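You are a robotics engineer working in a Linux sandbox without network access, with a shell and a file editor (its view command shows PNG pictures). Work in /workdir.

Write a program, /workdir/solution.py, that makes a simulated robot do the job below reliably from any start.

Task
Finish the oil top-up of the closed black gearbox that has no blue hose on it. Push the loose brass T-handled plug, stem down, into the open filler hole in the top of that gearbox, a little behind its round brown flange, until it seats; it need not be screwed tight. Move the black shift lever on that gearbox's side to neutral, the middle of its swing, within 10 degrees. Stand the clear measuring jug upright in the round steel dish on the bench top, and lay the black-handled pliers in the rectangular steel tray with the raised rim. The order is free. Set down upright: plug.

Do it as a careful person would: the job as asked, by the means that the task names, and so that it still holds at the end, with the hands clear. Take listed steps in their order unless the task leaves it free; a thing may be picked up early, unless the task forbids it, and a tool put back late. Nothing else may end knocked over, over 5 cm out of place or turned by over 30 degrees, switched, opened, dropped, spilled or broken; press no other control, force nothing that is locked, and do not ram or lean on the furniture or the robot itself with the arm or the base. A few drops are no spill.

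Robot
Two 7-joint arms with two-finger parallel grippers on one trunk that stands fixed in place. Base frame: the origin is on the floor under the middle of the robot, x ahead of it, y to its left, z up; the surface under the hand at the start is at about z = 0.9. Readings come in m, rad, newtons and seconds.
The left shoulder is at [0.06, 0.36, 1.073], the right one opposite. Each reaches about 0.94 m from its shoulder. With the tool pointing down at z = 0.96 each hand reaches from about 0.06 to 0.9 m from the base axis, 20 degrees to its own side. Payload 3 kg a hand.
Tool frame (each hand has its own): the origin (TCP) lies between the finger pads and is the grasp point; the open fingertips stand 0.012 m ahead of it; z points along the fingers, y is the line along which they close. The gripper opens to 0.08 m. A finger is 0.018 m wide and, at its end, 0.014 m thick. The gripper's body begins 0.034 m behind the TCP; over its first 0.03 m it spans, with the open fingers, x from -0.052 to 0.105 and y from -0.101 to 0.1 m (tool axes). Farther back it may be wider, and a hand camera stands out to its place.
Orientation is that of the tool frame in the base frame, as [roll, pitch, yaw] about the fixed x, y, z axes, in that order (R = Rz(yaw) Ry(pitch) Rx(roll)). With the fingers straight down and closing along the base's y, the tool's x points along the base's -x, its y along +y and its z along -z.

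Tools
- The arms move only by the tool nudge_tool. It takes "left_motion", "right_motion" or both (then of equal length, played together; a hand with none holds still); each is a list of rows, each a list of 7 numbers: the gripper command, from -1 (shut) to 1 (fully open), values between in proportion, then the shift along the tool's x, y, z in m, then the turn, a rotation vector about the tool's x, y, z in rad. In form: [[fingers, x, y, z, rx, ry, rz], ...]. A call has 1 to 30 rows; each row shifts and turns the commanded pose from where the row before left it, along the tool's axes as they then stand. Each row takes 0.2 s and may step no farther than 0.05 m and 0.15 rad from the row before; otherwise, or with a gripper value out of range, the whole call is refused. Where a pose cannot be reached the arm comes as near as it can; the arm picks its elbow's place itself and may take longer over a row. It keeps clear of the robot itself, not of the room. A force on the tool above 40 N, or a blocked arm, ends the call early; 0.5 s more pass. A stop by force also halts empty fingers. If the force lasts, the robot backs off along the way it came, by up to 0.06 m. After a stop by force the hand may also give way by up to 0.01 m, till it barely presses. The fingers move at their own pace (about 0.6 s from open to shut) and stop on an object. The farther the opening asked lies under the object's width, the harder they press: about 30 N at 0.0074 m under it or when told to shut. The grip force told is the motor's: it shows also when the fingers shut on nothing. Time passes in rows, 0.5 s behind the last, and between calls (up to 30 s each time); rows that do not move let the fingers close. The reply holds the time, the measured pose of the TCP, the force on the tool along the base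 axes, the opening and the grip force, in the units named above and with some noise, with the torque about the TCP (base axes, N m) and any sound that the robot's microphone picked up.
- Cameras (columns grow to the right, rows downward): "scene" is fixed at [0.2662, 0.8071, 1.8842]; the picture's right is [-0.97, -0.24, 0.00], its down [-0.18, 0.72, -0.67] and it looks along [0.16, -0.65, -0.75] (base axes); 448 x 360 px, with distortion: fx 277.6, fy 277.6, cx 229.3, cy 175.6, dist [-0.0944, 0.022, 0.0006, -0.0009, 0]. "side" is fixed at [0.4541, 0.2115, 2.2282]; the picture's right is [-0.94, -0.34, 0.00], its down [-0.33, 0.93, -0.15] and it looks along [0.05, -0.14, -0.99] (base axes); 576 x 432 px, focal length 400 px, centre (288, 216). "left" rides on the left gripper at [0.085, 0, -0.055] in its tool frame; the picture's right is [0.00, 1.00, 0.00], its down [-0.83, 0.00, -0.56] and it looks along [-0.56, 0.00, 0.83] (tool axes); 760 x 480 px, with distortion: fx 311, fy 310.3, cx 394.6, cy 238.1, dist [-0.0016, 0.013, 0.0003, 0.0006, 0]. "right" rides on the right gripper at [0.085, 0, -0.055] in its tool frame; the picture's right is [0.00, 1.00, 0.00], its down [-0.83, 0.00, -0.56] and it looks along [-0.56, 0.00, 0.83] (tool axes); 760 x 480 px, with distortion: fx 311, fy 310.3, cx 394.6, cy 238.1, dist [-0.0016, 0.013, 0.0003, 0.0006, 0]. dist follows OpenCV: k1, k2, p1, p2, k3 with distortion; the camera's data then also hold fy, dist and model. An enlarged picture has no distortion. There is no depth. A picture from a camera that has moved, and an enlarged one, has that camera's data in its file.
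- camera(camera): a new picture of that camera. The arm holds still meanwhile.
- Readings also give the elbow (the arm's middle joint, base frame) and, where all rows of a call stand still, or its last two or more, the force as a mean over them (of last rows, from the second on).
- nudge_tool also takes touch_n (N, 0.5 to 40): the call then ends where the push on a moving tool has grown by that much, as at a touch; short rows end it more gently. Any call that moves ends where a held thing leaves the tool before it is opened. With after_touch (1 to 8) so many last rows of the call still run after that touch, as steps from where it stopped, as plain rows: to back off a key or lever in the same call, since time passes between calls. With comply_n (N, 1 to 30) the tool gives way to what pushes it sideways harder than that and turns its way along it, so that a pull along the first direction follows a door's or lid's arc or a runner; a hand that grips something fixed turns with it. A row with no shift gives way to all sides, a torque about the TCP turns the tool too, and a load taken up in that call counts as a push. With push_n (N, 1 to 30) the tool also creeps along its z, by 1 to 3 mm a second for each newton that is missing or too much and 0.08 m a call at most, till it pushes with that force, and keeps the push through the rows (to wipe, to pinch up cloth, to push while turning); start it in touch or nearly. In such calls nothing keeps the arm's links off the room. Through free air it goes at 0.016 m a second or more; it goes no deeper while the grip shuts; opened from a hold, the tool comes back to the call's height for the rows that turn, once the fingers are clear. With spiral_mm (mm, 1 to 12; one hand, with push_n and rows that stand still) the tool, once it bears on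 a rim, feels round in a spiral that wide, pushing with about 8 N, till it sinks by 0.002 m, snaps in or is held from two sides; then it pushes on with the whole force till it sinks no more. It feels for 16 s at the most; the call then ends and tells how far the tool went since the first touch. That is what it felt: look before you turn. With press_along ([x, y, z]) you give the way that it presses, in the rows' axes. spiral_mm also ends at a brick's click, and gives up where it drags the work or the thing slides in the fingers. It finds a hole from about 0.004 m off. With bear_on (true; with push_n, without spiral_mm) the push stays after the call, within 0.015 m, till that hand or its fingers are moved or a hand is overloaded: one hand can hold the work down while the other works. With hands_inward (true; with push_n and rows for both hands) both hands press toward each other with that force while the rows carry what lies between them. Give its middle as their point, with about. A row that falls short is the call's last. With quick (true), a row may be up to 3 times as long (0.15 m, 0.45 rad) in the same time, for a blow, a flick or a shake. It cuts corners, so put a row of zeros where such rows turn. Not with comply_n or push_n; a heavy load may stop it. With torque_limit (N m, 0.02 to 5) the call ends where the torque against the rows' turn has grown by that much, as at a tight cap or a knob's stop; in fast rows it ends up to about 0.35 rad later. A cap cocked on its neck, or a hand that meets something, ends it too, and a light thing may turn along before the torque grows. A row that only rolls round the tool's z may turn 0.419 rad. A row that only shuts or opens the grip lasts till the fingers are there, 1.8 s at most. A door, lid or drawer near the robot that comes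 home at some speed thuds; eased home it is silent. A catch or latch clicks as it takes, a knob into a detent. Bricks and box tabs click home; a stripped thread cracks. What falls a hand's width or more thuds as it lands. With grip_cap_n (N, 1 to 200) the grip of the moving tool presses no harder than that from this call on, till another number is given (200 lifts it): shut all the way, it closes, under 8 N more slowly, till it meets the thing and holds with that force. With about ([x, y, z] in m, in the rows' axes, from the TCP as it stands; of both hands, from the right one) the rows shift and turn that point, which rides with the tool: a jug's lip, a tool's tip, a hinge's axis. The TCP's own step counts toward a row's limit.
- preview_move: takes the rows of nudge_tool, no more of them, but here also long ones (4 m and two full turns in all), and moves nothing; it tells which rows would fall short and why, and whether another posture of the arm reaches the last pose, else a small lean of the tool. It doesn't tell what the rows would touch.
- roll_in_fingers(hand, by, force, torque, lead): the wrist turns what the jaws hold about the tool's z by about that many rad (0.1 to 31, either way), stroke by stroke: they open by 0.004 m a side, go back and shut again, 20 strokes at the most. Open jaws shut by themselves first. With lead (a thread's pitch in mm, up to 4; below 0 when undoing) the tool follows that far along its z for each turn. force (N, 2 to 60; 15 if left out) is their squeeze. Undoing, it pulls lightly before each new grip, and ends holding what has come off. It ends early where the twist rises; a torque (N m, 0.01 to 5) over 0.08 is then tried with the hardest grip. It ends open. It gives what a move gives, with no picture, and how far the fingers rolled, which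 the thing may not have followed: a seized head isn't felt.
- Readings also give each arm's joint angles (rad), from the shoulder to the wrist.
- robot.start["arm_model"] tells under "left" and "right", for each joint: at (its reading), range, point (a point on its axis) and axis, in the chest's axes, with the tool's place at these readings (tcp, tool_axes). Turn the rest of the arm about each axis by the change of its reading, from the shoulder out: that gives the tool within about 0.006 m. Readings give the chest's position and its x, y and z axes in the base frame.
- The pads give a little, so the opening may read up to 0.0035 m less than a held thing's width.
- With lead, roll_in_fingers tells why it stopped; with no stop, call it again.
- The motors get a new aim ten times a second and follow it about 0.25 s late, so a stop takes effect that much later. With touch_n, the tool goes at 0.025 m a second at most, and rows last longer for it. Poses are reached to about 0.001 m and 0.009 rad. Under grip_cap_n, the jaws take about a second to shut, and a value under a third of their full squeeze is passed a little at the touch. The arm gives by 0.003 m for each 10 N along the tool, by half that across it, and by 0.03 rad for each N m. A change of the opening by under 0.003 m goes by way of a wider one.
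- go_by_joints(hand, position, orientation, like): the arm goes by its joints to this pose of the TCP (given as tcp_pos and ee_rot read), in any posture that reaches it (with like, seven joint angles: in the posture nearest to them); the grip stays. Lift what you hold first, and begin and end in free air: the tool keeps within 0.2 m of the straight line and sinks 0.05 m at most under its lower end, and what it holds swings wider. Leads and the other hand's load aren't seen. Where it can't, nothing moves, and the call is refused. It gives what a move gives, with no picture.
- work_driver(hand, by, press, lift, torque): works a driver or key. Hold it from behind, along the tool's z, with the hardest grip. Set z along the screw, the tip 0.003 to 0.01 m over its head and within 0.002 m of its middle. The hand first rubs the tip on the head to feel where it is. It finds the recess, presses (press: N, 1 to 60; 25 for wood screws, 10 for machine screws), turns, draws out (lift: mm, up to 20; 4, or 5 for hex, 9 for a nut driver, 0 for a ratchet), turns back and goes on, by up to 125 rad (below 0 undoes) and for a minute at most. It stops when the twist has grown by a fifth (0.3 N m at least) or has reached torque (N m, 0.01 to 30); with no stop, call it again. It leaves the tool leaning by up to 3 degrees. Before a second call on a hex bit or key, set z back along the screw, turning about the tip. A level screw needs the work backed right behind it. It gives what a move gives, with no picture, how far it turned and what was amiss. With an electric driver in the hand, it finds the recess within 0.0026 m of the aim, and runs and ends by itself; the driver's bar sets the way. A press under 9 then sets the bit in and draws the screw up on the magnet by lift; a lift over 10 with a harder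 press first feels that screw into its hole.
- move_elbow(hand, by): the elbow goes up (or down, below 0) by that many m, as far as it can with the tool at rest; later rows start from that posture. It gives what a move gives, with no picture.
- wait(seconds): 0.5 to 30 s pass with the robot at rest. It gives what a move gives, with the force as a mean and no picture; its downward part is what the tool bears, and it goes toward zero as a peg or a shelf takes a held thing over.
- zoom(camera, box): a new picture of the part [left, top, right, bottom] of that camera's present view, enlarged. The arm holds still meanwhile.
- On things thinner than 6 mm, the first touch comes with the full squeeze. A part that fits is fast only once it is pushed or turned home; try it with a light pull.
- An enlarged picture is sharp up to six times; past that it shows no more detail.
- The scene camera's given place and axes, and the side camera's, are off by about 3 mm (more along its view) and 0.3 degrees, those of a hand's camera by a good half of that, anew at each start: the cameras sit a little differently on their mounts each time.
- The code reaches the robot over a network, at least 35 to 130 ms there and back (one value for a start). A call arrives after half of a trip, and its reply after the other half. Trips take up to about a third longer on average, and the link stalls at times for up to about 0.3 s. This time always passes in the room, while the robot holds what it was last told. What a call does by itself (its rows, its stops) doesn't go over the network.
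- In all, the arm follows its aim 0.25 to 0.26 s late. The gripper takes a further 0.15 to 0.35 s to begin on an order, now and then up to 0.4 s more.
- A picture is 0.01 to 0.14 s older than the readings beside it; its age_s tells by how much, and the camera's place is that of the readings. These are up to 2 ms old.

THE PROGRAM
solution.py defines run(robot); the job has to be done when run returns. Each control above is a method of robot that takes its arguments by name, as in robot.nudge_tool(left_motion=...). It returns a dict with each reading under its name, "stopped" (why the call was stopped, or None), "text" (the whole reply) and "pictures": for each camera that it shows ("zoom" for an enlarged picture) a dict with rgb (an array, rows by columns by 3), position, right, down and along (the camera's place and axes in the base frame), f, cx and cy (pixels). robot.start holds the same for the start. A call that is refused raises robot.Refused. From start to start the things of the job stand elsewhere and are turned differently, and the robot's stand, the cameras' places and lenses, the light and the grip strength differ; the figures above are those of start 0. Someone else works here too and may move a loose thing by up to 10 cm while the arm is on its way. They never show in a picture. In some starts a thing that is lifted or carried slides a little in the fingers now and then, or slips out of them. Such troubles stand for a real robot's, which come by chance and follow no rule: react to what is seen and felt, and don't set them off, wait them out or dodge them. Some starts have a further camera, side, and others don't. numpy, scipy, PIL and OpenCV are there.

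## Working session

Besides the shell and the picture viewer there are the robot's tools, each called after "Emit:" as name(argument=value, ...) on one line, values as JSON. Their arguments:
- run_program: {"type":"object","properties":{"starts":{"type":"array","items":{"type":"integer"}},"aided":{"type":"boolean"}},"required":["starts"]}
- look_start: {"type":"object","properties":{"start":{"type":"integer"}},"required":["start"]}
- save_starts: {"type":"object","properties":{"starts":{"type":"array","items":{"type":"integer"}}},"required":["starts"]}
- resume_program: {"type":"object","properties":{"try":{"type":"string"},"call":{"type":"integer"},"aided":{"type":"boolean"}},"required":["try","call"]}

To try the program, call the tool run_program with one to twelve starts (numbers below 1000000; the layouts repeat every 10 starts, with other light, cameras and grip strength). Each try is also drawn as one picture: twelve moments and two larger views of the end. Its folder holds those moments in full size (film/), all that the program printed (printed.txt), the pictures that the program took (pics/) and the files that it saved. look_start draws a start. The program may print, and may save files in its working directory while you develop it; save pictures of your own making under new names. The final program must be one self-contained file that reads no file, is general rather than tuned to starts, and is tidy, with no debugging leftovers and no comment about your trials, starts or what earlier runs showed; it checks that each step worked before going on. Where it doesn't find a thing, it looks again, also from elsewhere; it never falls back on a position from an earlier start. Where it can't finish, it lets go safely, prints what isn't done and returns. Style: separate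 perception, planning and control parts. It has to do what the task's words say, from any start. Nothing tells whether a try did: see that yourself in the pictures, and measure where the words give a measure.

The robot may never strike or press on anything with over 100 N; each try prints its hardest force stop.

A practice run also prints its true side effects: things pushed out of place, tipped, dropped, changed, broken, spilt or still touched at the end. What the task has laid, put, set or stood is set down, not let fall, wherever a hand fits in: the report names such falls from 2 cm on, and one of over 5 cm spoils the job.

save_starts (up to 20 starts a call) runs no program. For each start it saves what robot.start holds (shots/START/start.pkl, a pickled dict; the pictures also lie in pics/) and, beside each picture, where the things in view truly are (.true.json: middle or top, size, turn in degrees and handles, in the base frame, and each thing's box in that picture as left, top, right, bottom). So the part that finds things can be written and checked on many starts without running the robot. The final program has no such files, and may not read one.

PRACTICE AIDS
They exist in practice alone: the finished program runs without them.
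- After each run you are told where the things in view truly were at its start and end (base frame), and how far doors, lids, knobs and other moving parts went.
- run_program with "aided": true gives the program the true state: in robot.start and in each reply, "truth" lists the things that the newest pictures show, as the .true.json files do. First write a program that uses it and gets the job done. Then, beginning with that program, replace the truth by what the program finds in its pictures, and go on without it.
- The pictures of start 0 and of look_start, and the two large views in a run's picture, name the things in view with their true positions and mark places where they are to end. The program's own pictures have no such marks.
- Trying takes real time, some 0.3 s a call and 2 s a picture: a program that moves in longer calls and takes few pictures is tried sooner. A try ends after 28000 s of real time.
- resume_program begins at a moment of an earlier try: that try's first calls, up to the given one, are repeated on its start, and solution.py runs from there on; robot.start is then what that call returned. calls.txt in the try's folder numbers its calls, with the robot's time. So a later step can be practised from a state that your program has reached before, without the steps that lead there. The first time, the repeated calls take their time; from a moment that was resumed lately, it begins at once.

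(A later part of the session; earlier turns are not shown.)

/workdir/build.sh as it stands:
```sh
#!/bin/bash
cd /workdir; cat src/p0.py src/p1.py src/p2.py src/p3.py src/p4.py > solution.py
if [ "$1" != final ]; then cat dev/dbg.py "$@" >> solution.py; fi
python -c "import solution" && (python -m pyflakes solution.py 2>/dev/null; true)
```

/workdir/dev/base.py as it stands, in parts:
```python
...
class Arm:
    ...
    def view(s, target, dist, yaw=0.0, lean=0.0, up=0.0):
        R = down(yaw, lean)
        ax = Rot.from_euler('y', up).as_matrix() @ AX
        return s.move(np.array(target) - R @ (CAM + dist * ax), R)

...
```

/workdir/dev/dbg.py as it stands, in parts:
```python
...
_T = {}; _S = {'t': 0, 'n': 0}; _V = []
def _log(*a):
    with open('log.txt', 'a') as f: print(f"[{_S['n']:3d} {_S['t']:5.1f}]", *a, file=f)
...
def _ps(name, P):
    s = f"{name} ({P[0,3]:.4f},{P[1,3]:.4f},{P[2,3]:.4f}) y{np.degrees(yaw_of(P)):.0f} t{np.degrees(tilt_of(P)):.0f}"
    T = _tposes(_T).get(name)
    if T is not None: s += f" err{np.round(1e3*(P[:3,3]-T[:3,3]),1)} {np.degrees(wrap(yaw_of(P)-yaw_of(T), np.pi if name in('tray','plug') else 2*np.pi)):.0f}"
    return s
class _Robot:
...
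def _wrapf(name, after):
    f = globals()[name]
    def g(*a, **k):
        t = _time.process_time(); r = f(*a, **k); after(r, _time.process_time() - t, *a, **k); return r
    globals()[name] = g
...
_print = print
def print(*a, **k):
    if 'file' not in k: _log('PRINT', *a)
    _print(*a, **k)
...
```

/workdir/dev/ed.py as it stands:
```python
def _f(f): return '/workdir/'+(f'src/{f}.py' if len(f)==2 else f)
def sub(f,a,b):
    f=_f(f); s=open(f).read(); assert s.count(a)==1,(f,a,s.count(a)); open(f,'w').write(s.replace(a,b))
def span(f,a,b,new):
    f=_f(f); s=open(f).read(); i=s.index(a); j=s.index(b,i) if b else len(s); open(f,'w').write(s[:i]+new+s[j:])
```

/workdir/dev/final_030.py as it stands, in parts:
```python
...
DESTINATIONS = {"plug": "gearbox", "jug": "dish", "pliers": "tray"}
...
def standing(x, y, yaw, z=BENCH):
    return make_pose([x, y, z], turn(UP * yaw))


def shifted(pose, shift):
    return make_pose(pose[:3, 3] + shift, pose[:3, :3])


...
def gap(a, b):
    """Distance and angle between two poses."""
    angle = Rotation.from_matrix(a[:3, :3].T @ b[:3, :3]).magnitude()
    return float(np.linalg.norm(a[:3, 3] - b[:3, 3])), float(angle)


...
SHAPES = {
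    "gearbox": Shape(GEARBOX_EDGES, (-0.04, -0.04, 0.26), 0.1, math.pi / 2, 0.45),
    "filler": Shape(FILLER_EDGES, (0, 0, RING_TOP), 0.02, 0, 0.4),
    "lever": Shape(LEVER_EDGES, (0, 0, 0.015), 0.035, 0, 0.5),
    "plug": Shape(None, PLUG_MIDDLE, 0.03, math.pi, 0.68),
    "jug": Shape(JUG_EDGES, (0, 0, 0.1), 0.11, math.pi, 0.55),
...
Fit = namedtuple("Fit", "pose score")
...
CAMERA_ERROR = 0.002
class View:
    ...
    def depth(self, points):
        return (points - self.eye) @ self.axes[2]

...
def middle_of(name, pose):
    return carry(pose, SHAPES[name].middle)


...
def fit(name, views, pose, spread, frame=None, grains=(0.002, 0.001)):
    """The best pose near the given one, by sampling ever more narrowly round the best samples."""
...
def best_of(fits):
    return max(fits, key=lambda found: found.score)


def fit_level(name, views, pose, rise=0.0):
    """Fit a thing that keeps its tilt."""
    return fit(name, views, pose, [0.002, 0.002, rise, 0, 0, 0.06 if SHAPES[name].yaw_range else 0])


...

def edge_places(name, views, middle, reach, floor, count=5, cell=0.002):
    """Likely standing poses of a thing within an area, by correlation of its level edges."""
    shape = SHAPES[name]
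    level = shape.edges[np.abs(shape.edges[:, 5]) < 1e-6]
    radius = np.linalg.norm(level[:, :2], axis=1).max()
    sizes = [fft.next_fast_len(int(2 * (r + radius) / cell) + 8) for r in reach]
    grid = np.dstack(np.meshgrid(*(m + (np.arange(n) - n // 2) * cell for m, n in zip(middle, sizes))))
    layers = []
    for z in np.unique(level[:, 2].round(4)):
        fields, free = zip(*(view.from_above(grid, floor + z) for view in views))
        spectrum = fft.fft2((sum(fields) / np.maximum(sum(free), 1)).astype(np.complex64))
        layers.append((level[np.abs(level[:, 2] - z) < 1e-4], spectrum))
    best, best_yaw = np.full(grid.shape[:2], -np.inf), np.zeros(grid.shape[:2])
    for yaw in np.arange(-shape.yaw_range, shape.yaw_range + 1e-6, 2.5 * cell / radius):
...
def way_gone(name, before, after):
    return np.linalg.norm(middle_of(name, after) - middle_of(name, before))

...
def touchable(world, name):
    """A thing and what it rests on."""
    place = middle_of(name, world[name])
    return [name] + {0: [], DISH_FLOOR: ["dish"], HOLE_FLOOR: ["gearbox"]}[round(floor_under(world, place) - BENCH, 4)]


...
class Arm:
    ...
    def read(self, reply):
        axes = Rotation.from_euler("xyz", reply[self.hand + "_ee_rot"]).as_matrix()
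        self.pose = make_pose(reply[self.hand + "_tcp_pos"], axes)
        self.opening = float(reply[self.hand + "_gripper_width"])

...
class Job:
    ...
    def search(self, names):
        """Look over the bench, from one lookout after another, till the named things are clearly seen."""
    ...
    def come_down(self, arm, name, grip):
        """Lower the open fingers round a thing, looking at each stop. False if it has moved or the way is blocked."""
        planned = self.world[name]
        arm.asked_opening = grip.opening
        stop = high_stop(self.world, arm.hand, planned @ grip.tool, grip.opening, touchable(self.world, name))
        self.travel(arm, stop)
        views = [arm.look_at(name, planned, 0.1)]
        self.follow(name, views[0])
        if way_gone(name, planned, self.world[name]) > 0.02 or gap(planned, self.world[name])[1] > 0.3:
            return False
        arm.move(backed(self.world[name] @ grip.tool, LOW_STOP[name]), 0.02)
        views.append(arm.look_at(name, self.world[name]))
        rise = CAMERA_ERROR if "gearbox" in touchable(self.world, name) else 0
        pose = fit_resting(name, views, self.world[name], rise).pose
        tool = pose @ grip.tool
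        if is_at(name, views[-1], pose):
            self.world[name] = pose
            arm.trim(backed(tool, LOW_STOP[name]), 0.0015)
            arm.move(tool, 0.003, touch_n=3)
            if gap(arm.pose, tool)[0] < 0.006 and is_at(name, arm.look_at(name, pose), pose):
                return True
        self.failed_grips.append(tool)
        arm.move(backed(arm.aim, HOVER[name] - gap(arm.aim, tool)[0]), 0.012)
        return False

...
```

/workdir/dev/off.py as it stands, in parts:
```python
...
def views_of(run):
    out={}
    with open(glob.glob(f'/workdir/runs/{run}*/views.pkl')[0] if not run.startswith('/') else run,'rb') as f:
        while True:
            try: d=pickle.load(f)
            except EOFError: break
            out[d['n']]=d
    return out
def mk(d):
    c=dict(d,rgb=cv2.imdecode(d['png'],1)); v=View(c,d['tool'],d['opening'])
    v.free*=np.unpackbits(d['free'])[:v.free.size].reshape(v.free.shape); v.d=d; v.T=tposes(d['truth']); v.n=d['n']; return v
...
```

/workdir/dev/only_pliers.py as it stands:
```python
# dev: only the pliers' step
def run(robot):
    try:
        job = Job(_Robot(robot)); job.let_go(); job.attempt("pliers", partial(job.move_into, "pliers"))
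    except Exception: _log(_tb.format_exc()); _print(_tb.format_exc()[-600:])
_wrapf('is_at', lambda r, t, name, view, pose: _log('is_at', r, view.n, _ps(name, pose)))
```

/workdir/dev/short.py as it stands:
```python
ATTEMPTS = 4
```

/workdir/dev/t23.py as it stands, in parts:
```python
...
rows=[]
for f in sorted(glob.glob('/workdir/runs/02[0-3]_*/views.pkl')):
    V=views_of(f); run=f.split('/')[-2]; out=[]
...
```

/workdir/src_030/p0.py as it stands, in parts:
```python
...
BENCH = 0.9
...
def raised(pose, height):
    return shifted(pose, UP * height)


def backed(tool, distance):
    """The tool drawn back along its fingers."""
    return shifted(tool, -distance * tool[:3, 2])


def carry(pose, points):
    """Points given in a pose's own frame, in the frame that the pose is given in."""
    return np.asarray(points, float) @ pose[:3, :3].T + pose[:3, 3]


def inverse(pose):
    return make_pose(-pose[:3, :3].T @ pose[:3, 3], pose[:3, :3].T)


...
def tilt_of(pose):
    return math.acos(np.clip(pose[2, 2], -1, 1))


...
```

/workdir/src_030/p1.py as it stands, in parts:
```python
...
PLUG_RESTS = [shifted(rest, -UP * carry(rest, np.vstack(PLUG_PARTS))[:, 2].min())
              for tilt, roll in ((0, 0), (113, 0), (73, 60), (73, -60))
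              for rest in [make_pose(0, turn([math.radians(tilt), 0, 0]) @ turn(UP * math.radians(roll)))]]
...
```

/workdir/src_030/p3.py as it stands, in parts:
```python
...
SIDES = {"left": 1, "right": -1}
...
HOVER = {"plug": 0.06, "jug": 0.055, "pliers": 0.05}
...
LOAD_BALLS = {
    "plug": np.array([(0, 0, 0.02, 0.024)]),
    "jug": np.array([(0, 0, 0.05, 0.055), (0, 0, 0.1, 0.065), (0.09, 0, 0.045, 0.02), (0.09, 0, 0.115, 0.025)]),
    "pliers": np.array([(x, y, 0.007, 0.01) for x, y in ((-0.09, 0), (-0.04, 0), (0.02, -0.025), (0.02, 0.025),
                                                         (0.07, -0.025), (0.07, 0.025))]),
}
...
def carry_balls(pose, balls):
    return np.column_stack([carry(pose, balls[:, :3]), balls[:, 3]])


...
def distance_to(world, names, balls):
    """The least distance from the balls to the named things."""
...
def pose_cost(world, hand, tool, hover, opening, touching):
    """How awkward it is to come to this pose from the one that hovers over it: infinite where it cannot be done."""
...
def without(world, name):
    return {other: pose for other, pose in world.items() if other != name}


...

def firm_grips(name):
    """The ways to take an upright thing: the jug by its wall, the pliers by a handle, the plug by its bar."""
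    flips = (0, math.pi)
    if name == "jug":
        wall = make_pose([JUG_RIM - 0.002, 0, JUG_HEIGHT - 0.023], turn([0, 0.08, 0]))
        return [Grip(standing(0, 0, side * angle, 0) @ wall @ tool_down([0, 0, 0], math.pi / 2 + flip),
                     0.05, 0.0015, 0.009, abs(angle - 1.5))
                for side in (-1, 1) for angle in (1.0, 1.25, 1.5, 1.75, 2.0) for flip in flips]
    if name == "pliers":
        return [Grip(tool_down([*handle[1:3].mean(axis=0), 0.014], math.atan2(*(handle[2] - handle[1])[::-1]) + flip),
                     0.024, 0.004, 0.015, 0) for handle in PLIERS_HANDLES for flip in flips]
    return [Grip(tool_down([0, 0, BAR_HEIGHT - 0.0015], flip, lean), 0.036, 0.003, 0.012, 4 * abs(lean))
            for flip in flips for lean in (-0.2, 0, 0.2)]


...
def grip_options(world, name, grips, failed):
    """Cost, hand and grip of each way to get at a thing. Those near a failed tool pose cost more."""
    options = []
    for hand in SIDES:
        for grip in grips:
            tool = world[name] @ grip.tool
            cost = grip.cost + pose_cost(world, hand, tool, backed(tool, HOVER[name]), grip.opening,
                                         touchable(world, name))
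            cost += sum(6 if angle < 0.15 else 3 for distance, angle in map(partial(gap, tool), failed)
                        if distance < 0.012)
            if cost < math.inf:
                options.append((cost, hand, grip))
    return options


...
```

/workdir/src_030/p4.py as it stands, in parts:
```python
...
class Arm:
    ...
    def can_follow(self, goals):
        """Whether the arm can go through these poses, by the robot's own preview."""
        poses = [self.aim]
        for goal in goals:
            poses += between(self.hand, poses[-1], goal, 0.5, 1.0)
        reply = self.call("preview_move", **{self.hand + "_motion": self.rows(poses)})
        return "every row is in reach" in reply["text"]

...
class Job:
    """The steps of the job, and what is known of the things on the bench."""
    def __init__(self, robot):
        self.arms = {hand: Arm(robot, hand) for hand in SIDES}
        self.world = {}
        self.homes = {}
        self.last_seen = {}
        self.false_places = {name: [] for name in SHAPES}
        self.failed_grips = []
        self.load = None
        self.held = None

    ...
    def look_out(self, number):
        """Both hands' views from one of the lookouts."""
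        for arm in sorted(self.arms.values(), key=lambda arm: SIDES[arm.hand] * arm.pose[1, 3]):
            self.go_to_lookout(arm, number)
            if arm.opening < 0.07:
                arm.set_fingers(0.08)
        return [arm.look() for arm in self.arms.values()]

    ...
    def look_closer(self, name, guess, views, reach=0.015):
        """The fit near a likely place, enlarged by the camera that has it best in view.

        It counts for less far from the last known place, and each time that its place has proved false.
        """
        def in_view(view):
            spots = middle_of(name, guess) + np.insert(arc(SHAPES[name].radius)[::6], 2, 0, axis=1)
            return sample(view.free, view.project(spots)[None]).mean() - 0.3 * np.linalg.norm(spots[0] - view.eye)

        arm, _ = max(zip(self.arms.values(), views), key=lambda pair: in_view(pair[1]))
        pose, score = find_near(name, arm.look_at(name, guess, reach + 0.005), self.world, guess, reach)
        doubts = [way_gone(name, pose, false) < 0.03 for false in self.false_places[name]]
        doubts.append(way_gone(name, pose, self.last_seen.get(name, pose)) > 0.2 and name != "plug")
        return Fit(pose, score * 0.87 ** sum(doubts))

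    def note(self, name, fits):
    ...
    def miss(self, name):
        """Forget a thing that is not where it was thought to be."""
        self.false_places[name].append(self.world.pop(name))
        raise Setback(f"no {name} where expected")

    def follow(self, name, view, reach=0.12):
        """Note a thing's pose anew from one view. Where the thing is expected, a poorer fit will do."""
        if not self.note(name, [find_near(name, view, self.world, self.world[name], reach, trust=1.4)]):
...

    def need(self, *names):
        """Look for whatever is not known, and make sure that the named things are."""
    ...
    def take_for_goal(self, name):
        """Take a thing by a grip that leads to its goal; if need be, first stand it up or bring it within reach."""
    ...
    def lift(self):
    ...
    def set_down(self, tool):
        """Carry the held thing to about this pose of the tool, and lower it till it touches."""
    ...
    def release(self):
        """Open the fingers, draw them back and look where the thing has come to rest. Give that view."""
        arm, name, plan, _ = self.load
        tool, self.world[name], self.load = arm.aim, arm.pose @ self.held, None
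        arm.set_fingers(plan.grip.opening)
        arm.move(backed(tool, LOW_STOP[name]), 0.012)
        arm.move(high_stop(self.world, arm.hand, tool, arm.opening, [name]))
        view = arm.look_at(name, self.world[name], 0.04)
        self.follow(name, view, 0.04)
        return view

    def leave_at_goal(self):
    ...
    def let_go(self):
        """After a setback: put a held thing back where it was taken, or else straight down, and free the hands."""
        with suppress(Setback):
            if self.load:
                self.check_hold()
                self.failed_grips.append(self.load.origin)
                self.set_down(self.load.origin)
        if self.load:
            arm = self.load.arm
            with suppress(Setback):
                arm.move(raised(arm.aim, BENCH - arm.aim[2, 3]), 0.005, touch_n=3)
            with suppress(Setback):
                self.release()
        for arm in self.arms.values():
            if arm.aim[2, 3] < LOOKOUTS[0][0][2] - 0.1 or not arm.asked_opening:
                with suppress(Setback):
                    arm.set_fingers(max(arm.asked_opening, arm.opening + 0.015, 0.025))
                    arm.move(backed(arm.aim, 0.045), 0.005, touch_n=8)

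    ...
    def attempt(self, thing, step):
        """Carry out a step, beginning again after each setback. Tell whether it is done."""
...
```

```bash
cd /workdir/dev && python - <<'E'
from ed import *
span('p2','def fit_level(','def edge_places(','''def fit_level(name, views, pose, known_height=True):
    """Fit a thing that keeps its tilt. By the camera's error it may look a little nearer or farther than it is."""
    swing = 0.06 if SHAPES[name].yaw_range else 0
    fits = [fit(name, views, pose, [0.002, 0.002, rise, 0, 0, swing]) for rise in (0, CAMERA_ERROR)]
    if not known_height:
        return fits[1]
    found = best_of(found for found in fits if abs(found.pose[2, 3] - pose[2, 3]) < 3 * CAMERA_ERROR)
    return Fit(along_sight(name, views[-1], found.pose, pose[2, 3] - found.pose[2, 3]), found.score)


def fit_resting(name, views, pose, known_height=True):
    """Fit a thing that rests level on its floor, unless it clearly lies or leans on something."""
    level = fit_level(name, views, pose, known_height)
    if name not in DESTINATIONS:
        return level
    leaning = []
    for height in (0, 0.01, 0.02):
        free = fit(name, views, along_sight(name, views[-1], level.pose, height), [0.004] * 3 + [0.1] * 3,
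                   grains=(0.004, 0.002, 0.001))
        distance, angle = gap(free.pose, level.pose)
        sunk = middle_of(name, level.pose)[2] - middle_of(name, free.pose)[2] > 2 * CAMERA_ERROR
        if free.score > level.score + 0.1 and (distance > 0.008 or angle > 0.06) and not sunk:
            leaning.append(free)
    return best_of([level] + leaning)


''')
sub('p2','''def fit_level(''','''def along_sight(name, view, pose, height):
    """The pose moved along the view's line of sight, so far that it is higher by that much."""
    sight = view.eye - middle_of(name, pose)
    return shifted(pose, sight * height / sight[2])


def fit_level(''')
sub('p2','''    shape = SHAPES[name]
    return any(found.score > 0.75 * shape.least_score and way_gone(name, pose, found.pose) < 0.005 + shape.radius / 10
               for found in (fit_level(name, [view], pose, rise) for rise in (0, CAMERA_ERROR)))
''','''    shape, found = SHAPES[name], fit_level(name, [view], pose)
    return found.score > 0.75 * shape.least_score and way_gone(name, pose, found.pose) < 0.005 + shape.radius / 10
''')
sub('p4','''        rise = CAMERA_ERROR if "gearbox" in touchable(self.world, name) else 0
        pose = fit_resting(name, views, self.world[name], rise).pose
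''','''        pose = fit_resting(name, views, self.world[name], "gearbox" not in touchable(self.world, name)).pose
''')
E
cat > t24.py <<'E'
# old vs new fit_level on logged single-view sightings
from off import *
import re,sys
O={}; exec(open('/workdir/dev/final_030.py').read(),O)
rows=[]
runs=sorted(glob.glob('/workdir/runs/02[0-3]_*/views.pkl'))[int(sys.argv[1])::2]
for f in runs:
    V=views_of(f); run=f.split('/')[-2]; seen=set()
    for l in open(f.replace('views.pkl','log.txt')):
        m=re.search(r'fit \[([\d, ]+)\] ([\d.]+) (\w+) \(([-\d.]+),([-\d.]+),([-\d.]+)\) y([-\d]+) t(\d+)',l)
        if not m or m[8]!='0' or m[3] in('lever','filler'): continue
        ns=tuple(int(x) for x in m[1].split(',')); name=m[3]
        P=standing(float(m[4]),float(m[5]),np.radians(float(m[7])),float(m[6]))
        key=(ns,name,round(P[0,3],2),round(P[1,3],2))
        if key in seen or min(abs(P[2,3]-z) for z in(.9,.914))>1e-4: continue
        seen.add(key); vs=[mk(V[n]) for n in ns]; T=vs[-1].T.get(name)
        if T is None: continue
        a=O['fit_level'](name,vs,P); b=fit_level(name,vs,P)
        true=way_gone(name,T,a.pose)<.012
        if not true and way_gone(name,T,a.pose)<.1: continue
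        rows.append((run,ns,name,true,float(vs[-1].depth(middle_of(name,P))),a.score,b.score,*(1e3*(a.pose-T)[:2,3]),*(1e3*(b.pose-T)[:2,3])))
pickle.dump(rows,open(f't24_{sys.argv[1]}.pkl','wb'))
E
(OMP_NUM_THREADS=1 python t24.py 0 & OMP_NUM_THREADS=1 python t24.py 1; wait)
cat > t24r.py <<'E'
import pickle,numpy as np
np.set_printoptions(precision=2,suppress=True,linewidth=170)
rows=sum((pickle.load(open(f't24_{k}.pkl','rb')) for k in(0,1)),[])
for name in('gearbox','dish','tray','jug','pliers','plug'):
  for true in(True,False):
    for near in(False,True):
      for two in (1,2):
        A=np.array([r[5:] for r in rows if r[2]==name and r[3]==true and (r[4]<.33)==near and len(r[1])==two])
        if len(A)==0: continue
        s=f"{name:8s} {'true' if true else 'FALSE'} {'near' if near else 'far '} v{two} n={len(A):3d} old {np.percentile(A[:,0],[0,10,50,100])} new {np.percentile(A[:,1],[0,10,50,100])}"
        if true: s+=f" err old rms {np.sqrt((A[:,2:4]**2).sum(1).mean()):.2f} max {np.hypot(A[:,2],A[:,3]).max():.1f} new {np.sqrt((A[:,4:]**2).sum(1).mean()):.2f} max {np.hypot(A[:,4],A[:,5]).max():.1f}"
        print(s)
E
python t24r.py
```

```text
gearbox  true far  v1 n= 17 old [0.43 0.43 0.53 0.88] new [0.43 0.44 0.54 0.88] err old rms 5.54 max 9.5 new 6.07 max 11.7
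gearbox  true near v1 n= 18 old [0.58 0.63 0.7  0.87] new [0.73 0.77 0.85 0.89] err old rms 4.75 max 8.4 new 4.67 max 8.4
gearbox  FALSE far  v1 n= 23 old [0.18 0.21 0.28 0.34] new [0.19 0.21 0.28 0.38]
gearbox  FALSE near v1 n= 12 old [0.26 0.26 0.28 0.37] new [0.26 0.26 0.29 0.38]
dish     true far  v1 n= 60 old [0.58 0.67 0.81 1.05] new [0.58 0.67 0.81 1.2 ] err old rms 2.78 max 6.2 new 2.75 max 5.8
dish     true near v1 n= 50 old [0.59 0.66 0.81 1.13] new [0.59 0.91 0.99 1.15] err old rms 2.52 max 5.6 new 2.05 max 5.6
dish     FALSE far  v1 n= 25 old [0.46 0.47 0.55 0.64] new [0.46 0.47 0.55 0.64]
tray     true far  v1 n= 50 old [0.74 0.81 0.91 1.17] new [0.79 0.91 1.   1.17] err old rms 3.24 max 6.4 new 2.97 max 6.0
tray     true near v1 n= 56 old [0.57 0.6  0.86 1.21] new [0.68 0.81 0.99 1.21] err old rms 4.28 max 10.2 new 3.21 max 10.6
tray     FALSE far  v1 n=  3 old [0.54 0.54 0.55 0.58] new [0.54 0.54 0.55 0.58]
jug      true far  v1 n= 49 old [0.53 0.63 0.73 1.05] new [0.53 0.65 0.74 1.05] err old rms 2.57 max 5.6 new 2.55 max 5.6
jug      true near v1 n= 96 old [0.45 0.53 0.66 0.95] new [0.47 0.6  0.79 0.96] err old rms 2.13 max 4.4 new 2.08 max 5.8
jug      true near v2 n= 25 old [0.5  0.55 0.67 0.91] new [0.58 0.64 0.81 0.92] err old rms 2.07 max 3.6 new 1.88 max 3.9
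jug      FALSE far  v1 n= 12 old [0.4  0.41 0.42 0.62] new [0.4  0.41 0.42 0.62]
pliers   true far  v1 n= 44 old [0.58 0.7  0.79 0.88] new [0.58 0.7  0.79 0.88] err old rms 4.21 max 9.7 new 4.23 max 9.8
pliers   true near v1 n=102 old [0.4  0.54 0.64 0.95] new [0.41 0.55 0.67 0.96] err old rms 3.64 max 11.5 new 3.76 max 11.5
pliers   true near v2 n= 28 old [0.48 0.55 0.6  0.83] new [0.48 0.55 0.62 0.83] err old rms 2.77 max 6.9 new 2.77 max 6.9
pliers   FALSE far  v1 n=122 old [0.28 0.38 0.44 0.48] new [0.29 0.38 0.44 0.48]
pliers   FALSE near v1 n=  4 old [0.33 0.36 0.52 0.61] new [0.33 0.37 0.53 0.62]
plug     true far  v1 n=  4 old [0.92 0.93 0.94 0.96] new [0.92 0.93 0.94 0.96] err old rms 0.95 max 1.7 new 0.94 max 1.7
plug     true near v1 n=  6 old [0.86 0.88 0.92 0.96] new [0.87 0.89 0.92 0.96] err old rms 2.28 max 4.0 new 2.26 max 3.9
```

```bash
cd /workdir/dev && python - <<'E'
from ed import *
sub('p4','''        It counts for less far from the last known place, and each time that its place has proved false.
''','''        It counts for less far from the last known place. Each miss at its place halves its lead over the least score.
''')
sub('p4','''        doubts = [way_gone(name, pose, false) < 0.03 for false in self.false_places[name]]
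        doubts.append(way_gone(name, pose, self.last_seen.get(name, pose)) > 0.2 and name != "plug")
        return Fit(pose, score * 0.87 ** sum(doubts))
''','''        if way_gone(name, pose, self.last_seen.get(name, pose)) > 0.2 and name != "plug":
            score *= 0.87
        misses = sum(way_gone(name, pose, missed) < 0.03 for missed in self.misses[name])
        return Fit(pose, score - max(0.0, score - SHAPES[name].least_score) * (1 - 0.5 ** misses))
''')
sub('p4','self.false_places = {','self.misses = {')
sub('p4','self.false_places[name].append','self.misses[name].append')
sub('p4','''        self.follow(name, view, 0.04)
        return view
''','''        with suppress(Setback):
            self.follow(name, view, 0.04)
        self.need(name)
        return view
''')
sub('p3','''    """Cost, hand and grip of each way to get at a thing. Those near a failed tool pose cost more."""
    options = []
    for hand in SIDES:
        for grip in grips:
            tool = world[name] @ grip.tool
            cost = grip.cost + pose_cost(world, hand, tool, backed(tool, HOVER[name]), grip.opening,
                                         touchable(world, name))
''','''    """Cost, hand and grip of each way to get at a thing.

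    Those near a failed tool pose cost more, as do those at the tray's rim, on which the pliers may lie.
    """
    allowed = [(touchable(world, name), 0)] + [([name, "tray"], 5)] * (name == "pliers")
    options = []
    for hand in SIDES:
        for grip in grips:
            tool = world[name] @ grip.tool
            cost = grip.cost + min(pose_cost(world, hand, tool, backed(tool, HOVER[name]), grip.opening, touching) + more
                                   for touching, more in allowed)
''')
E
cd .. && cat > dev/seen111.py <<'E'
_ji2 = Job.__init__
def _init2(s, r):
    _ji2(s, r); s.last_seen['pliers'] = standing(0.44, 0.32, 1.0, 0.95); s.homes['pliers'] = standing(0.508, 0.328, 1.46)
Job.__init__ = _init2
E
./build.sh dev/only_pliers.py dev/short.py dev/seen111.py; awk 'length>120' src/*.py
```

```text
            cost = grip.cost + min(pose_cost(world, hand, tool, backed(tool, HOVER[name]), grip.opening, touching) + more
```

Emit:
resume_program(try="030_start111", call=94, aided=true)

```text
start 111: the program ran to its end; ended at 198 s after 62 calls; force stops 0; side effects: none; picture: runs/032_start111/film.png
truly, at the start (base frame, m): oil filler plug middle [0.39, 0.1, 0.918], turned -90.0 degrees; bolted gearbox middle [0.636, -0.02, 1.065], turned 90.0 degrees; bolted shift lever middle [0.565, -0.117, 1.171], turned to 31.9 degrees (shut -32.0, open 32.0); measuring jug middle [0.27, -0.122, 0.972], turned -90.0 degrees; parts dish top [0.62, -0.314, 0.914], turned -57.0 degrees; circlip pliers middle [0.521, 0.319, 0.905], turned -90.0 degrees; drying tray top [0.336, 0.28, 0.901], turned 15.0 degrees; bolted output coupling middle [0.47, -0.04, 1.112], turned to 0.0 degrees (shut 0.0, open 360.0); bolt shank middle [0.65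, 0.157, 1.149], slid to 0.0 (shut 0.0, open 0.042); outer mounting bolt middle [0.65, 0.183, 1.149], turned to 0.0 degrees (shut 0.0, open 9474.0)
truly, at the end (base frame, m): oil filler plug middle [0.39, 0.1, 0.918], turned -90.0 degrees; bolted gearbox middle [0.636, -0.02, 1.065], turned 90.0 degrees; bolted shift lever middle [0.561, -0.117, 1.172], turned to 0.0 degrees (shut -32.0, open 32.0); measuring jug middle [0.616, -0.32, 0.986], turned -138.0 degrees; parts dish top [0.62, -0.314, 0.914], turned -56.0 degrees; circlip pliers middle [0.348, 0.269, 0.909], turned -159.0 degrees; drying tray top [0.336, 0.28, 0.901], turned 15.0 degrees; pliers handle middle [0.354, 0.304, 0.91], turned to -0.0 degrees (shut 0.0, open 14.0); drying tray middle [0.336, 0.28, 0.909], turned 15.0 degrees; neutral switch middle [0.589, 0.254, 0.91], turned -135.0 degrees; breather middle [0.592, 0.233, 0.907], turned 37.0 degrees; washer middle [0.59, 0.212, 0.901], turned -90.0 degrees; pump drive gear middle [0.611, 0.304, 0.907], turned -96.0 degrees; pump ring gear middle [0.616, 0.304, 0.907], turned -95.0 degrees; nut middle [0.606, 0.209, 0.903], turned -80.0 degrees; shift arm middle [0.63, 0.221, 0.908], turned -109.0 degrees
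truly, parts that move: bolted shift lever turns from -32 (shut) to 32 (open) degrees: 31.9 at the start, 0 to 31.9 on the way, 0 at the end; bolted output coupling turns from 0 (shut) to 360 (open) degrees: 0 at the start, 0 to 0 on the way, 0 at the end; bolt shank slides from 0 (shut) to 42 (open) mm: 0 at the start, 0 to 0 on the way, 0 at the end; outer mounting bolt turns from 0 (shut) to 9474 (open) degrees: 0 at the start, 0 to 0 on the way, 0 at the end; inner mounting bolt turns from 0 (shut) to 14283 (open) degrees: 0 at the start, 0 to 0 on the way, 0 at the end; bolt shank slides from 0 (shut) to 63 (open) mm: 0 at the start, 0 to 0 on the way, 0 at the end; pliers handle turns from 0 (shut) to 14 (open) degrees: 0 at the start, 0 to 0.1 on the way, -0 at the end
```

```bash
cd /workdir && sed -n '/plans_to_goal/,$p' runs/032_start111/log.txt | cut -c1-150 | head -60
```

```text
[ 26 152.8] plans_to_goal pliers 8 [('l', 6.99, 32), ('l', 7.49, -115), ('l', 7.54, 64), ('l', 7.67, -147)] 0.1s
[ 27 156.7]    mv r 5  [ 0.3102 -0.2717  1.3697] w 0.0801 j7 0.274  
[ 29 158.4]    mv l 5  [0.4511 0.3095 1.3677] w 0.0244 j7 0.742  
[ 30 160.8]    mv l 9  [0.449  0.3076 1.0224] w 0.0244 j7 0.75  
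[ 31 160.8] sight 1 [0.51, 0.34, 0.34, 0.29, 0.28] pliers (0.4248,0.3151,0.9000) y52 t0 err[ 2.4  3.3 -2. ] 1 0.5s
[ 31 160.8]   fit [31] 0.52 pliers (0.4248,0.3151,0.9000) y52 t0 err[ 2.4  3.3 -2. ] 1
[ 31 160.8]   fit [31] 0.61 pliers (0.4241,0.3142,0.9069) y52 t0 err[1.7 2.4 4.9] 1
[ 31 160.8]   fit [31] 0.52 pliers (0.4248,0.3151,0.9000) y52 t0 err[ 2.5  3.3 -2. ] 1
[ 31 160.8]   fit [31] 0.65 pliers (0.4237,0.3137,0.9102) y52 t0 err[1.4 1.9 8.2] 0
[ 31 160.8]   fit [31] 0.74 pliers (0.4250,0.3145,0.9077) y52 t9 err[2.7 2.7 5.7] 0
[ 31 160.8]   fit [31] 0.73 pliers (0.4241,0.3138,0.9125) y52 t4 err[ 1.8  2.  10.5] 0
[ 31 160.8]   fit [31] 0.69 pliers (0.4239,0.3129,0.9168) y51 t6 err[ 1.6  1.1 14.8] -0
[ 32 163.0]    mv l 4  [0.4365 0.3065 0.9578] w 0.0244 j7 0.885  
[ 33 163.0]   fit [31, 33] 0.69 pliers (0.4266,0.3159,0.9077) y52 t9 err[4.2 4.1 5.7] 0
[ 33 163.0]   fit [31, 33] 0.74 pliers (0.4259,0.3153,0.9106) y52 t9 err[3.6 3.5 8.6] 0
[ 33 163.0]   fit [31, 33] 0.77 pliers (0.4246,0.3139,0.9135) y52 t7 err[ 2.2  2.1 11.5] 0
[ 33 163.0]   fit [31, 33] 0.76 pliers (0.4243,0.3136,0.9143) y52 t7 err[ 2.   1.8 12.3] 0
[ 33 163.0]   fit [31, 33] 0.76 pliers (0.4245,0.3131,0.9163) y52 t14 err[ 2.2  1.3 14.3] 0
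[ 33 163.0]   fit [33] 0.80 pliers (0.4271,0.3162,0.9077) y52 t9 err[4.8 4.4 5.7] 0
[ 33 163.0]   fit [33] 0.85 pliers (0.4264,0.3158,0.9100) y52 t9 err[4. 4. 8.] 0
[ 33 163.0] is_at True 33 pliers (0.4280,0.3171,0.9077) y52 t9 err[5.7 5.3 5.7] 0
[ 34 164.3]    mv l 1  [0.4418 0.3109 0.9596] w 0.0244 j7 0.88  
[ 35 167.3]    mv l 12 {'touch_n': 3} [0.4486 0.3107 0.9305] w 0.0244 j7 0.897 STOP touch 
[ 36 168.7]    mv l 4  [0.4412 0.3091 0.9733] w 0.0244 j7 0.876  
[ 36 168.7] plans_to_goal pliers 8 [('l', 7.44, -114), ('l', 7.51, 65), ('r', 10.14, 65), ('l', 10.63, -146)] 0.1s
[ 38 169.9]    mv l 2  [0.3928 0.3068 1.0294] w 0.0244 j7 0.873  
[ 39 175.1]    mv l 23  [0.3967 0.3337 1.0291] w 0.0244 j7 -1.421  
[ 40 175.1] sight 1 [0.57, 0.4, 0.34, 0.3, 0.27] pliers (0.4210,0.3034,0.9000) y52 t0 err[-1.3 -8.4 -2. ] 1 0.5s
[ 40 175.1]   fit [40] 0.70 pliers (0.4220,0.3061,0.9077) y53 t9 err[-0.3 -5.7  5.7] 1
[ 40 175.1]   fit [40] 0.61 pliers (0.4234,0.3107,0.9135) y52 t9 err[ 1.1 -1.1 11.5] 1
[ 40 175.1]   fit [40] 0.70 pliers (0.4219,0.3061,0.9077) y53 t9 err[-0.4 -5.7  5.7] 1
[ 40 175.1]   fit [40] 0.70 pliers (0.4218,0.3057,0.9072) y53 t9 err[-0.5 -6.1  5.2] 1
[ 40 175.1]   fit [40] 0.74 pliers (0.4226,0.3065,0.9069) y52 t9 err[ 0.3 -5.3  4.9] 0
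[ 40 175.1]   fit [40] 0.72 pliers (0.4225,0.3083,0.9101) y53 t7 err[ 0.2 -3.5  8.1] 1
[ 40 175.1]   fit [40] 0.47 pliers (0.4224,0.3133,0.9298) y54 t19 err[ 0.   1.5 27.8] 3
[ 41 177.3]    mv l 4  [0.401  0.3246 0.9556] w 0.0244 j7 -1.328  
[ 42 177.3]   fit [40, 42] 0.59 pliers (0.4220,0.3058,0.9077) y53 t9 err[-0.3 -6.   5.7] 1
[ 42 177.3]   fit [40, 42] 0.65 pliers (0.4225,0.3079,0.9104) y53 t9 err[ 0.2 -3.9  8.4] 1
[ 42 177.3]   fit [40, 42] 0.65 pliers (0.4234,0.3069,0.9074) y51 t13 err[ 1.  -4.9  5.4] -0
[ 42 177.3]   fit [40, 42] 0.69 pliers (0.4234,0.3089,0.9104) y52 t9 err[ 1.1 -2.8  8.4] 0
[ 42 177.3]   fit [40, 42] 0.67 pliers (0.4239,0.3125,0.9172) y52 t9 err[ 1.6  0.7 15.2] 1
[ 42 177.3]   fit [42] 0.56 pliers (0.4200,0.3006,0.9077) y53 t9 err[ -2.3 -11.2   5.7] 1
[ 42 177.3]   fit [42] 0.67 pliers (0.4214,0.3050,0.9108) y53 t9 err[-0.9 -6.8  8.8] 2
[ 42 177.3] is_at True 42 pliers (0.4223,0.3052,0.9077) y53 t9 err[-0.1 -6.5  5.7] 1
[ 43 178.8]    mv l 1  [0.4037 0.3241 0.9552] w 0.0244 j7 -1.332  
[ 44 181.7]    mv l 12 {'touch_n': 3} [0.4097 0.3278 0.9209] w 0.0244 j7 -1.319  
[ 45 181.7]   fit [45] 0.60 pliers (0.4235,0.3084,0.9077) y51 t9 err[ 1.1 -3.4  5.7] -0
[ 45 181.7]   fit [45] 0.57 pliers (0.4227,0.3069,0.9074) y52 t9 err[ 0.3 -4.9  5.4] -0
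[ 45 181.7] is_at True 45 pliers (0.4223,0.3052,0.9077) y53 t9 err[-0.1 -6.5  5.7] 1
[ 46 183.1]    mv l 1 {'grip_cap_n': 200} [0.4096 0.3279 0.9209] w 0.0089 j7 -1.321  
[ 47 184.7]    mv l 5  [0.4017 0.3266 0.9696] w 0.0089 j7 -1.344  
[ 49 187.2]    mv l 9  [0.3555 0.3111 0.9705] w 0.0089 j7 -1.963  
[ 50 188.0]    mv l 1  [0.3553 0.3114 0.9655] w 0.0089 j7 -1.962  
[ 51 188.0] sight 1 [0.81, 0.68, 0.55, 0.53, 0.5] tray (0.3362,0.2794,0.9000) y15 t0 err[ 0.2 -0.6  0. ] 0 0.5s
[ 51 188.0]   fit [51] 0.69 tray (0.3465,0.2819,0.9000) y15 t0 err[10.5  1.9 -0. ] -0
[ 51 188.0]   fit [51] 0.81 tray (0.3354,0.2788,0.8992) y15 t0 err[-0.6 -1.2 -0.8] 0
[ 51 188.0]   fit [51] 0.72 tray (0.3354,0.2788,0.9000) y15 t0 err[-0.6 -1.2 -0. ] -0
[ 51 188.0]   fit [51] 0.81 tray (0.3354,0.2788,0.8993) y15 t0 err[-0.6 -1.2 -0.7] 0
[ 53 189.5]    mv l 1  [0.3514 0.3063 0.9657] w 0.0089 j7 -1.943  
[ 54 191.7]    mv l 8 {'touch_n': 3} [0.3515 0.3065 0.9288] w 0.0089 j7 -1.93  
```

```bash
cd /workdir/dev && python - <<'E'
from ed import *
sub('p3','''            cost = grip.cost + min(pose_cost(world, hand, tool, backed(tool, HOVER[name]), grip.opening, touching) + more
                                   for touching, more in allowed)
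''','''            cost = min(pose_cost(world, hand, tool, backed(tool, HOVER[name]), grip.opening, touching) + more
                       for touching, more in allowed) + grip.cost
''')
sub('p3','''def firm_grips(name):''','''def rests_squarely(world, name):
    """Whether a thing rests on a flat floor without leaning on anything, so that its height is known."""
    tilts = [tilt_of(rest) for rest in PLUG_RESTS] if name == "plug" else [0.0]
    return "gearbox" not in touchable(world, name) and any(abs(tilt_of(world[name]) - tilt) < 0.04 for tilt in tilts)


def firm_grips(name):''')
sub('p4','''fit_resting(name, views, self.world[name], "gearbox" not in touchable(self.world, name)).pose''','''fit_resting(name, views, self.world[name], rests_squarely(self.world, name)).pose''')
E
cat > rim.py <<'E'
# dev: set the pliers across the tray's rim in several ways and practise taking them from there
def run(robot):
    try:
        job = Job(_Robot(robot)); rng = np.random.default_rng(int(1e4 * robot.start['left_tcp_pos'][0]))
        job.need('tray', 'pliers')
        for k in range(5):
            try:
                job.need('tray', 'pliers')
                arm = job.take_for_goal('pliers'); job.lift()
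                for _ in range(500):
                    T = job.world['tray']; s = rng.choice([-1, 1])
                    p = (s * .116, rng.uniform(-.08, .08)) if rng.random() < .5 else (rng.uniform(-.11, .11), s * .086)
                    p = carry(T, [*p, 0]); P = standing(*p[:2], rng.uniform(-3.14, 3.14), BENCH + .018) @ standing(rng.uniform(-.05, .06), rng.uniform(-.02, .02), 0, 0)
                    B = carry_balls(P, LOAD_BALLS['pliers'])
                    if B[:, 0].min() < .28 or B[:, 0].max() > .53 or distance_to(job.world, ['plug', 'gearbox'], B) < .05: continue
                    tool = P @ inverse(job.held)
                    if pose_cost(without(job.world, 'pliers'), arm.hand, tool, raised(tool, .05), .024, ['tray']) < 5 and arm.can_follow([raised(tool, .05), tool]): break
                job.set_down(tool)
            except Setback as e:
                print('setup', e); job.let_go()
            job.world.pop('pliers', None); job.look_out(0)
            _log('LIES', k, _T['circlip pliers'])
            print('round', k, 'tilt', _T['circlip pliers'].get('tilt'), job.attempt("pliers", partial(job.move_into, "pliers")))
    except Exception: _log(_tb.format_exc()); _print(_tb.format_exc()[-600:])
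_wrapf('is_at', lambda r, t, name, view, pose: _log('is_at', r, view.n, _ps(name, pose)))
E
cd .. && ./build.sh dev/rim.py dev/short.py; awk 'length>120' src/*.py
```

```text
(no output)
```

Emit:
run_program(starts=[0,3,8], aided=true)

```text
start 0: the program ran to its end; ended at 2356 s after 1756 calls; force stops 0; side effects: ring gear tipped; drive gear tipped; drying tray tipped; drying tray was pushed out of place; drive gear was pushed out of place; neutral switch was pushed out of place; picture: runs/033_start0/film.png
truly, at the start (base frame, m): oil filler plug middle [0.44, 0.15, 0.918], turned -90.0 degrees; bolted gearbox middle [0.686, 0.03, 1.065], turned 90.0 degrees; bolted shift lever middle [0.615, -0.068, 1.171], turned to 31.9 degrees (shut -32.0, open 32.0); measuring jug middle [0.402, -0.18, 0.972], turned -129.0 degrees; parts dish top [0.611, -0.368, 0.914], turned -177.0 degrees; circlip pliers middle [0.572, 0.369, 0.905], turned -90.0 degrees; drying tray top [0.4, 0.416, 0.901], turned 94.0 degrees; inner mounting bolt middle [0.7, -0.157, 1.148], turned to 0.0 degrees (shut 0.0, open 14283.0); bolted output coupling middle [0.52, 0.01, 1.112], turned to 0.0 degrees (shut 0.0, open 360.0); bolt shank middle [0.7, -0.12, 1.148], slid to 0.0 (shut 0.0, open 0.063); bolt shank middle [0.7, 0.206, 1.149], slid to 0.0 (shut 0.0, open 0.042); outer mounting bolt middle [0.7, 0.233, 1.149], turned to 0.0 degrees (shut 0.0, open 9474.0)
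truly, at the end (base frame, m): oil filler plug middle [0.44, 0.15, 0.918], turned -90.0 degrees; bolted gearbox middle [0.686, 0.03, 1.065], turned 90.0 degrees; bolted shift lever middle [0.615, -0.068, 1.171], turned to 31.9 degrees (shut -32.0, open 32.0); measuring jug middle [0.402, -0.18, 0.972], turned -129.0 degrees; parts dish top [0.611, -0.368, 0.914], turned -177.0 degrees; circlip pliers middle [0.487, 0.284, 0.905], turned -141.0 degrees; drying tray top [0.062, 0.427, 0.017], turned 104.0 degrees; pliers handle middle [0.483, 0.32, 0.906], turned to -0.0 degrees (shut 0.0, open 14.0); outer mounting bolt middle [0.7, 0.233, 1.149], turned to 0.0 degrees (shut 0.0, open 9474.0); breather middle [0.648, 0.276, 0.907], turned 21.0 degrees; washer middle [0.64, 0.261, 0.901], turned -91.0 degrees; cap nut middle [0.643, 0.247, 0.904], turned -89.0 degrees; neutral switch middle [0.664, 0.291, 0.91], turned -121.0 degrees; bolt shank middle [0.7, 0.206, 1.149], slid to 0.0 (shut 0.0, open 0.042); nut middle [0.656, 0.258, 0.903], turned -81.0 degrees; shift arm middle [0.681, 0.27, 0.908], turned -109.0 degrees
truly, parts that move: bolted shift lever turns from -32 (shut) to 32 (open) degrees: 31.9 at the start, 31.9 to 31.9 on the way, 31.9 at the end; inner mounting bolt turns from 0 (shut) to 14283 (open) degrees: 0 at the start, 0 to 0 on the way, 0 at the end; bolted output coupling turns from 0 (shut) to 360 (open) degrees: 0 at the start, 0 to 0 on the way, 0 at the end; bolt shank slides from 0 (shut) to 63 (open) mm: 0 at the start, 0 to 0 on the way, 0 at the end; bolt shank slides from 0 (shut) to 42 (open) mm: 0 at the start, 0 to 0 on the way, 0 at the end; outer mounting bolt turns from 0 (shut) to 9474 (open) degrees: 0 at the start, 0 to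 0 on the way, 0 at the end; pliers handle turns from 0 (shut) to 14 (open) degrees: -0 at the start, -0 to 11.3 on the way, -0 at the end; hosed input shaft turns from 0 (shut) to 360 (open) degrees: -0 at the start, -0 to -0 on the way, -0 at the end
pliers: stopped in row 4 (left hand): the held thing left the tool; the commanded pose is now the measured one
pliers: stopped in row 3 (left hand): the held thing left the tool; the commanded pose is now the measured one
pliers: the tray is out of reach with the pliers held this way
pliers: no tray where expected
round 0 tilt 8 False
setup no tray found
pliers: no tray found
pliers: no tray found
pliers: no tray found
pliers: no way to take the pliers
round 1 tilt 1 False
setup no way to take the pliers
pliers: no way to take the pliers
pliers: no way to take the pliers
pliers: no way to take the pliers
pliers: no way to take the pliers
round 2 tilt 0 False
setup no way to take the pliers
pliers: no way to take the pliers
pliers: no way to take the pliers
pliers: no way to take the pliers
pliers: no way to take the pliers
round 3 tilt 0 False
setup no way to take the pliers
pliers: no way to take the pliers
pliers: no way to take the pliers
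pliers: no way to take the pliers
pliers: no way to take the pliers
round 4 tilt 0 False

start 3: the program ran to its end; ended at 540 s after 426 calls; force stops 0; side effects: none; picture: runs/033_start3/film.png
truly, at the start (base frame, m): oil filler plug middle [0.44, 0.0, 0.918], turned -90.0 degrees; bolted gearbox middle [0.686, -0.12, 1.065], turned 90.0 degrees; bolted shift lever middle [0.615, -0.217, 1.171], turned to 31.9 degrees (shut -32.0, open 32.0); measuring jug middle [0.372, -0.318, 0.972], turned 71.0 degrees; parts dish top [0.623, -0.459, 0.914], turned -153.0 degrees; circlip pliers middle [0.571, 0.219, 0.905], turned -90.0 degrees; drying tray top [0.42, 0.194, 0.901], turned -83.0 degrees; bolted output coupling middle [0.52, -0.14, 1.112], turned to 0.0 degrees (shut 0.0, open 360.0); bolt shank middle [0.7, -0.27, 1.148], slid to 0.0 (shut 0.0, open 0.063); inner mounting bolt middle [0.7, -0.307, 1.148], turned to 0.0 degrees (shut 0.0, open 14283.0)
truly, at the end (base frame, m): oil filler plug middle [0.44, 0.0, 0.918], turned -90.0 degrees; bolted gearbox middle [0.686, -0.12, 1.065], turned 90.0 degrees; bolted shift lever middle [0.615, -0.217, 1.171], turned to 31.9 degrees (shut -32.0, open 32.0); measuring jug middle [0.372, -0.318, 0.972], turned 71.0 degrees; parts dish top [0.623, -0.459, 0.914], turned -153.0 degrees; circlip pliers middle [0.453, 0.212, 0.909], turned -67.0 degrees; drying tray top [0.443, 0.2, 0.901], turned -73.0 degrees; pliers handle middle [0.418, 0.217, 0.91], turned to -0.0 degrees (shut 0.0, open 14.0); drying tray middle [0.443, 0.2, 0.909], turned -73.0 degrees; neutral switch middle [0.639, 0.154, 0.91], turned -135.0 degrees; breather middle [0.642, 0.133, 0.907], turned 37.0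 degrees; pump drive gear middle [0.661, 0.204, 0.907], turned -96.0 degrees; washer middle [0.64, 0.112, 0.901], turned -90.0 degrees; pump ring gear middle [0.666, 0.204, 0.907], turned -95.0 degrees; cap nut middle [0.643, 0.098, 0.904], turned -90.0 degrees; nut middle [0.656, 0.109, 0.903], turned -80.0 degrees
truly, parts that move: bolted shift lever turns from -32 (shut) to 32 (open) degrees: 31.9 at the start, 31.9 to 31.9 on the way, 31.9 at the end; bolted output coupling turns from 0 (shut) to 360 (open) degrees: 0 at the start, 0 to 0 on the way, 0 at the end; bolt shank slides from 0 (shut) to 63 (open) mm: 0 at the start, 0 to 0 on the way, 0 at the end; inner mounting bolt turns from 0 (shut) to 14283 (open) degrees: 0 at the start, 0 to 0 on the way, 0 at the end; outer mounting bolt turns from 0 (shut) to 9474 (open) degrees: 0 at the start, 0 to 0 on the way, 0 at the end; bolt shank slides from 0 (shut) to 42 (open) mm: 0 at the start, 0 to 0 on the way, 0 at the end; pliers handle turns from 0 (shut) to 14 (open) degrees: -0 at the start, -0 to 1.5 on the way, -0 at the end
round 0 tilt 10 True
pliers: the fingers did not close on the pliers
pliers: the fingers did not close on the pliers
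round 1 tilt 27 True
pliers: stopped in row 3 (left hand): the held thing left the tool; the commanded pose is now the measured one
round 2 tilt 12 True
round 3 tilt 0 True
pliers: no way to take the pliers
round 4 tilt 11 True

start 8: the program ran to its end; ended at 454 s after 350 calls; force stops 0; side effects: none; picture: runs/033_start8/film.png
truly, at the start (base frame, m): oil filler plug middle [0.39, 0.2, 0.918], turned -90.0 degrees; bolted gearbox middle [0.636, 0.08, 1.065], turned 90.0 degrees; bolted shift lever middle [0.565, -0.017, 1.171], turned to 31.9 degrees (shut -32.0, open 32.0); measuring jug middle [0.318, -0.184, 0.972], turned 169.0 degrees; parts dish top [0.622, -0.226, 0.914], turned 16.0 degrees; circlip pliers middle [0.521, 0.419, 0.905], turned -90.0 degrees; drying tray top [0.318, 0.469, 0.901], turned 172.0 degrees; bolt shank middle [0.65, 0.257, 1.149], slid to 0.0 (shut 0.0, open 0.042); outer mounting bolt middle [0.65, 0.283, 1.149], turned to 0.0 degrees (shut 0.0, open 9474.0); bolted output coupling middle [0.47, 0.06, 1.112], turned to 0.0 degrees (shut 0.0, open 360.0); clutch spring middle [0.812, 0.347, 1.189], turned -82.0 degrees; clutch spring middle [0.815, 0.325, 1.165], turned -82.0 degrees; clutch spring middle [0.799, 0.437, 1.195], turned -82.0 degrees; clutch spring middle [0.817, 0.315, 1.142], turned -82.0 degrees; clutch spring middle [0.796, 0.463, 1.174], turned -82.0 degrees; clutch spring middle [0.794, 0.476, 1.15], turned -82.0 degrees
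truly, at the end (base frame, m): oil filler plug middle [0.39, 0.2, 0.918], turned -90.0 degrees; bolted gearbox middle [0.636, 0.08, 1.065], turned 90.0 degrees; bolted shift lever middle [0.565, -0.017, 1.171], turned to 31.9 degrees (shut -32.0, open 32.0); measuring jug middle [0.318, -0.184, 0.972], turned 169.0 degrees; parts dish top [0.622, -0.226, 0.914], turned 16.0 degrees; circlip pliers middle [0.321, 0.455, 0.909], turned 178.0 degrees; drying tray top [0.318, 0.47, 0.901], turned 172.0 degrees; pliers handle middle [0.341, 0.484, 0.91], turned to -0.0 degrees (shut 0.0, open 14.0); drying tray middle [0.318, 0.47, 0.909], turned 172.0 degrees; neutral switch middle [0.589, 0.354, 0.91], turned -135.0 degrees; pump drive gear middle [0.611, 0.404, 0.907], turned -96.0 degrees; pump ring gear middle [0.616, 0.404, 0.907], turned -95.0 degrees; breather middle [0.592, 0.333, 0.907], turned 37.0 degrees; washer middle [0.59, 0.312, 0.901], turned -90.0 degrees; cap nut middle [0.593, 0.298, 0.904], turned -90.0 degrees; nut middle [0.606, 0.309, 0.903], turned -80.0 degrees
truly, parts that move: bolted shift lever turns from -32 (shut) to 32 (open) degrees: 31.9 at the start, 31.9 to 31.9 on the way, 31.9 at the end; bolt shank slides from 0 (shut) to 42 (open) mm: 0 at the start, 0 to 0 on the way, 0 at the end; outer mounting bolt turns from 0 (shut) to 9474 (open) degrees: 0 at the start, 0 to 0 on the way, 0 at the end; bolted output coupling turns from 0 (shut) to 360 (open) degrees: 0 at the start, 0 to 0 on the way, 0 at the end; inner mounting bolt turns from 0 (shut) to 14283 (open) degrees: 0 at the start, 0 to 0 on the way, 0 at the end; pliers handle turns from 0 (shut) to 14 (open) degrees: -0 at the start, -0 to 1 on the way, -0 at the end; bolt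 shank slides from 0 (shut) to 63 (open) mm: 0 at the start, 0 to 0 on the way, 0 at the end; bolted input shaft turns from 0 (shut) to 360 (open) degrees: 0 at the start, 0 to 0 on the way, 0 at the end
pliers: no way to take the pliers
round 0 tilt 12 True
setup the fingers did not close on the pliers
round 1 tilt 0 True
round 2 tilt 8 True
round 3 tilt 15 True
round 4 tilt 0 True
```

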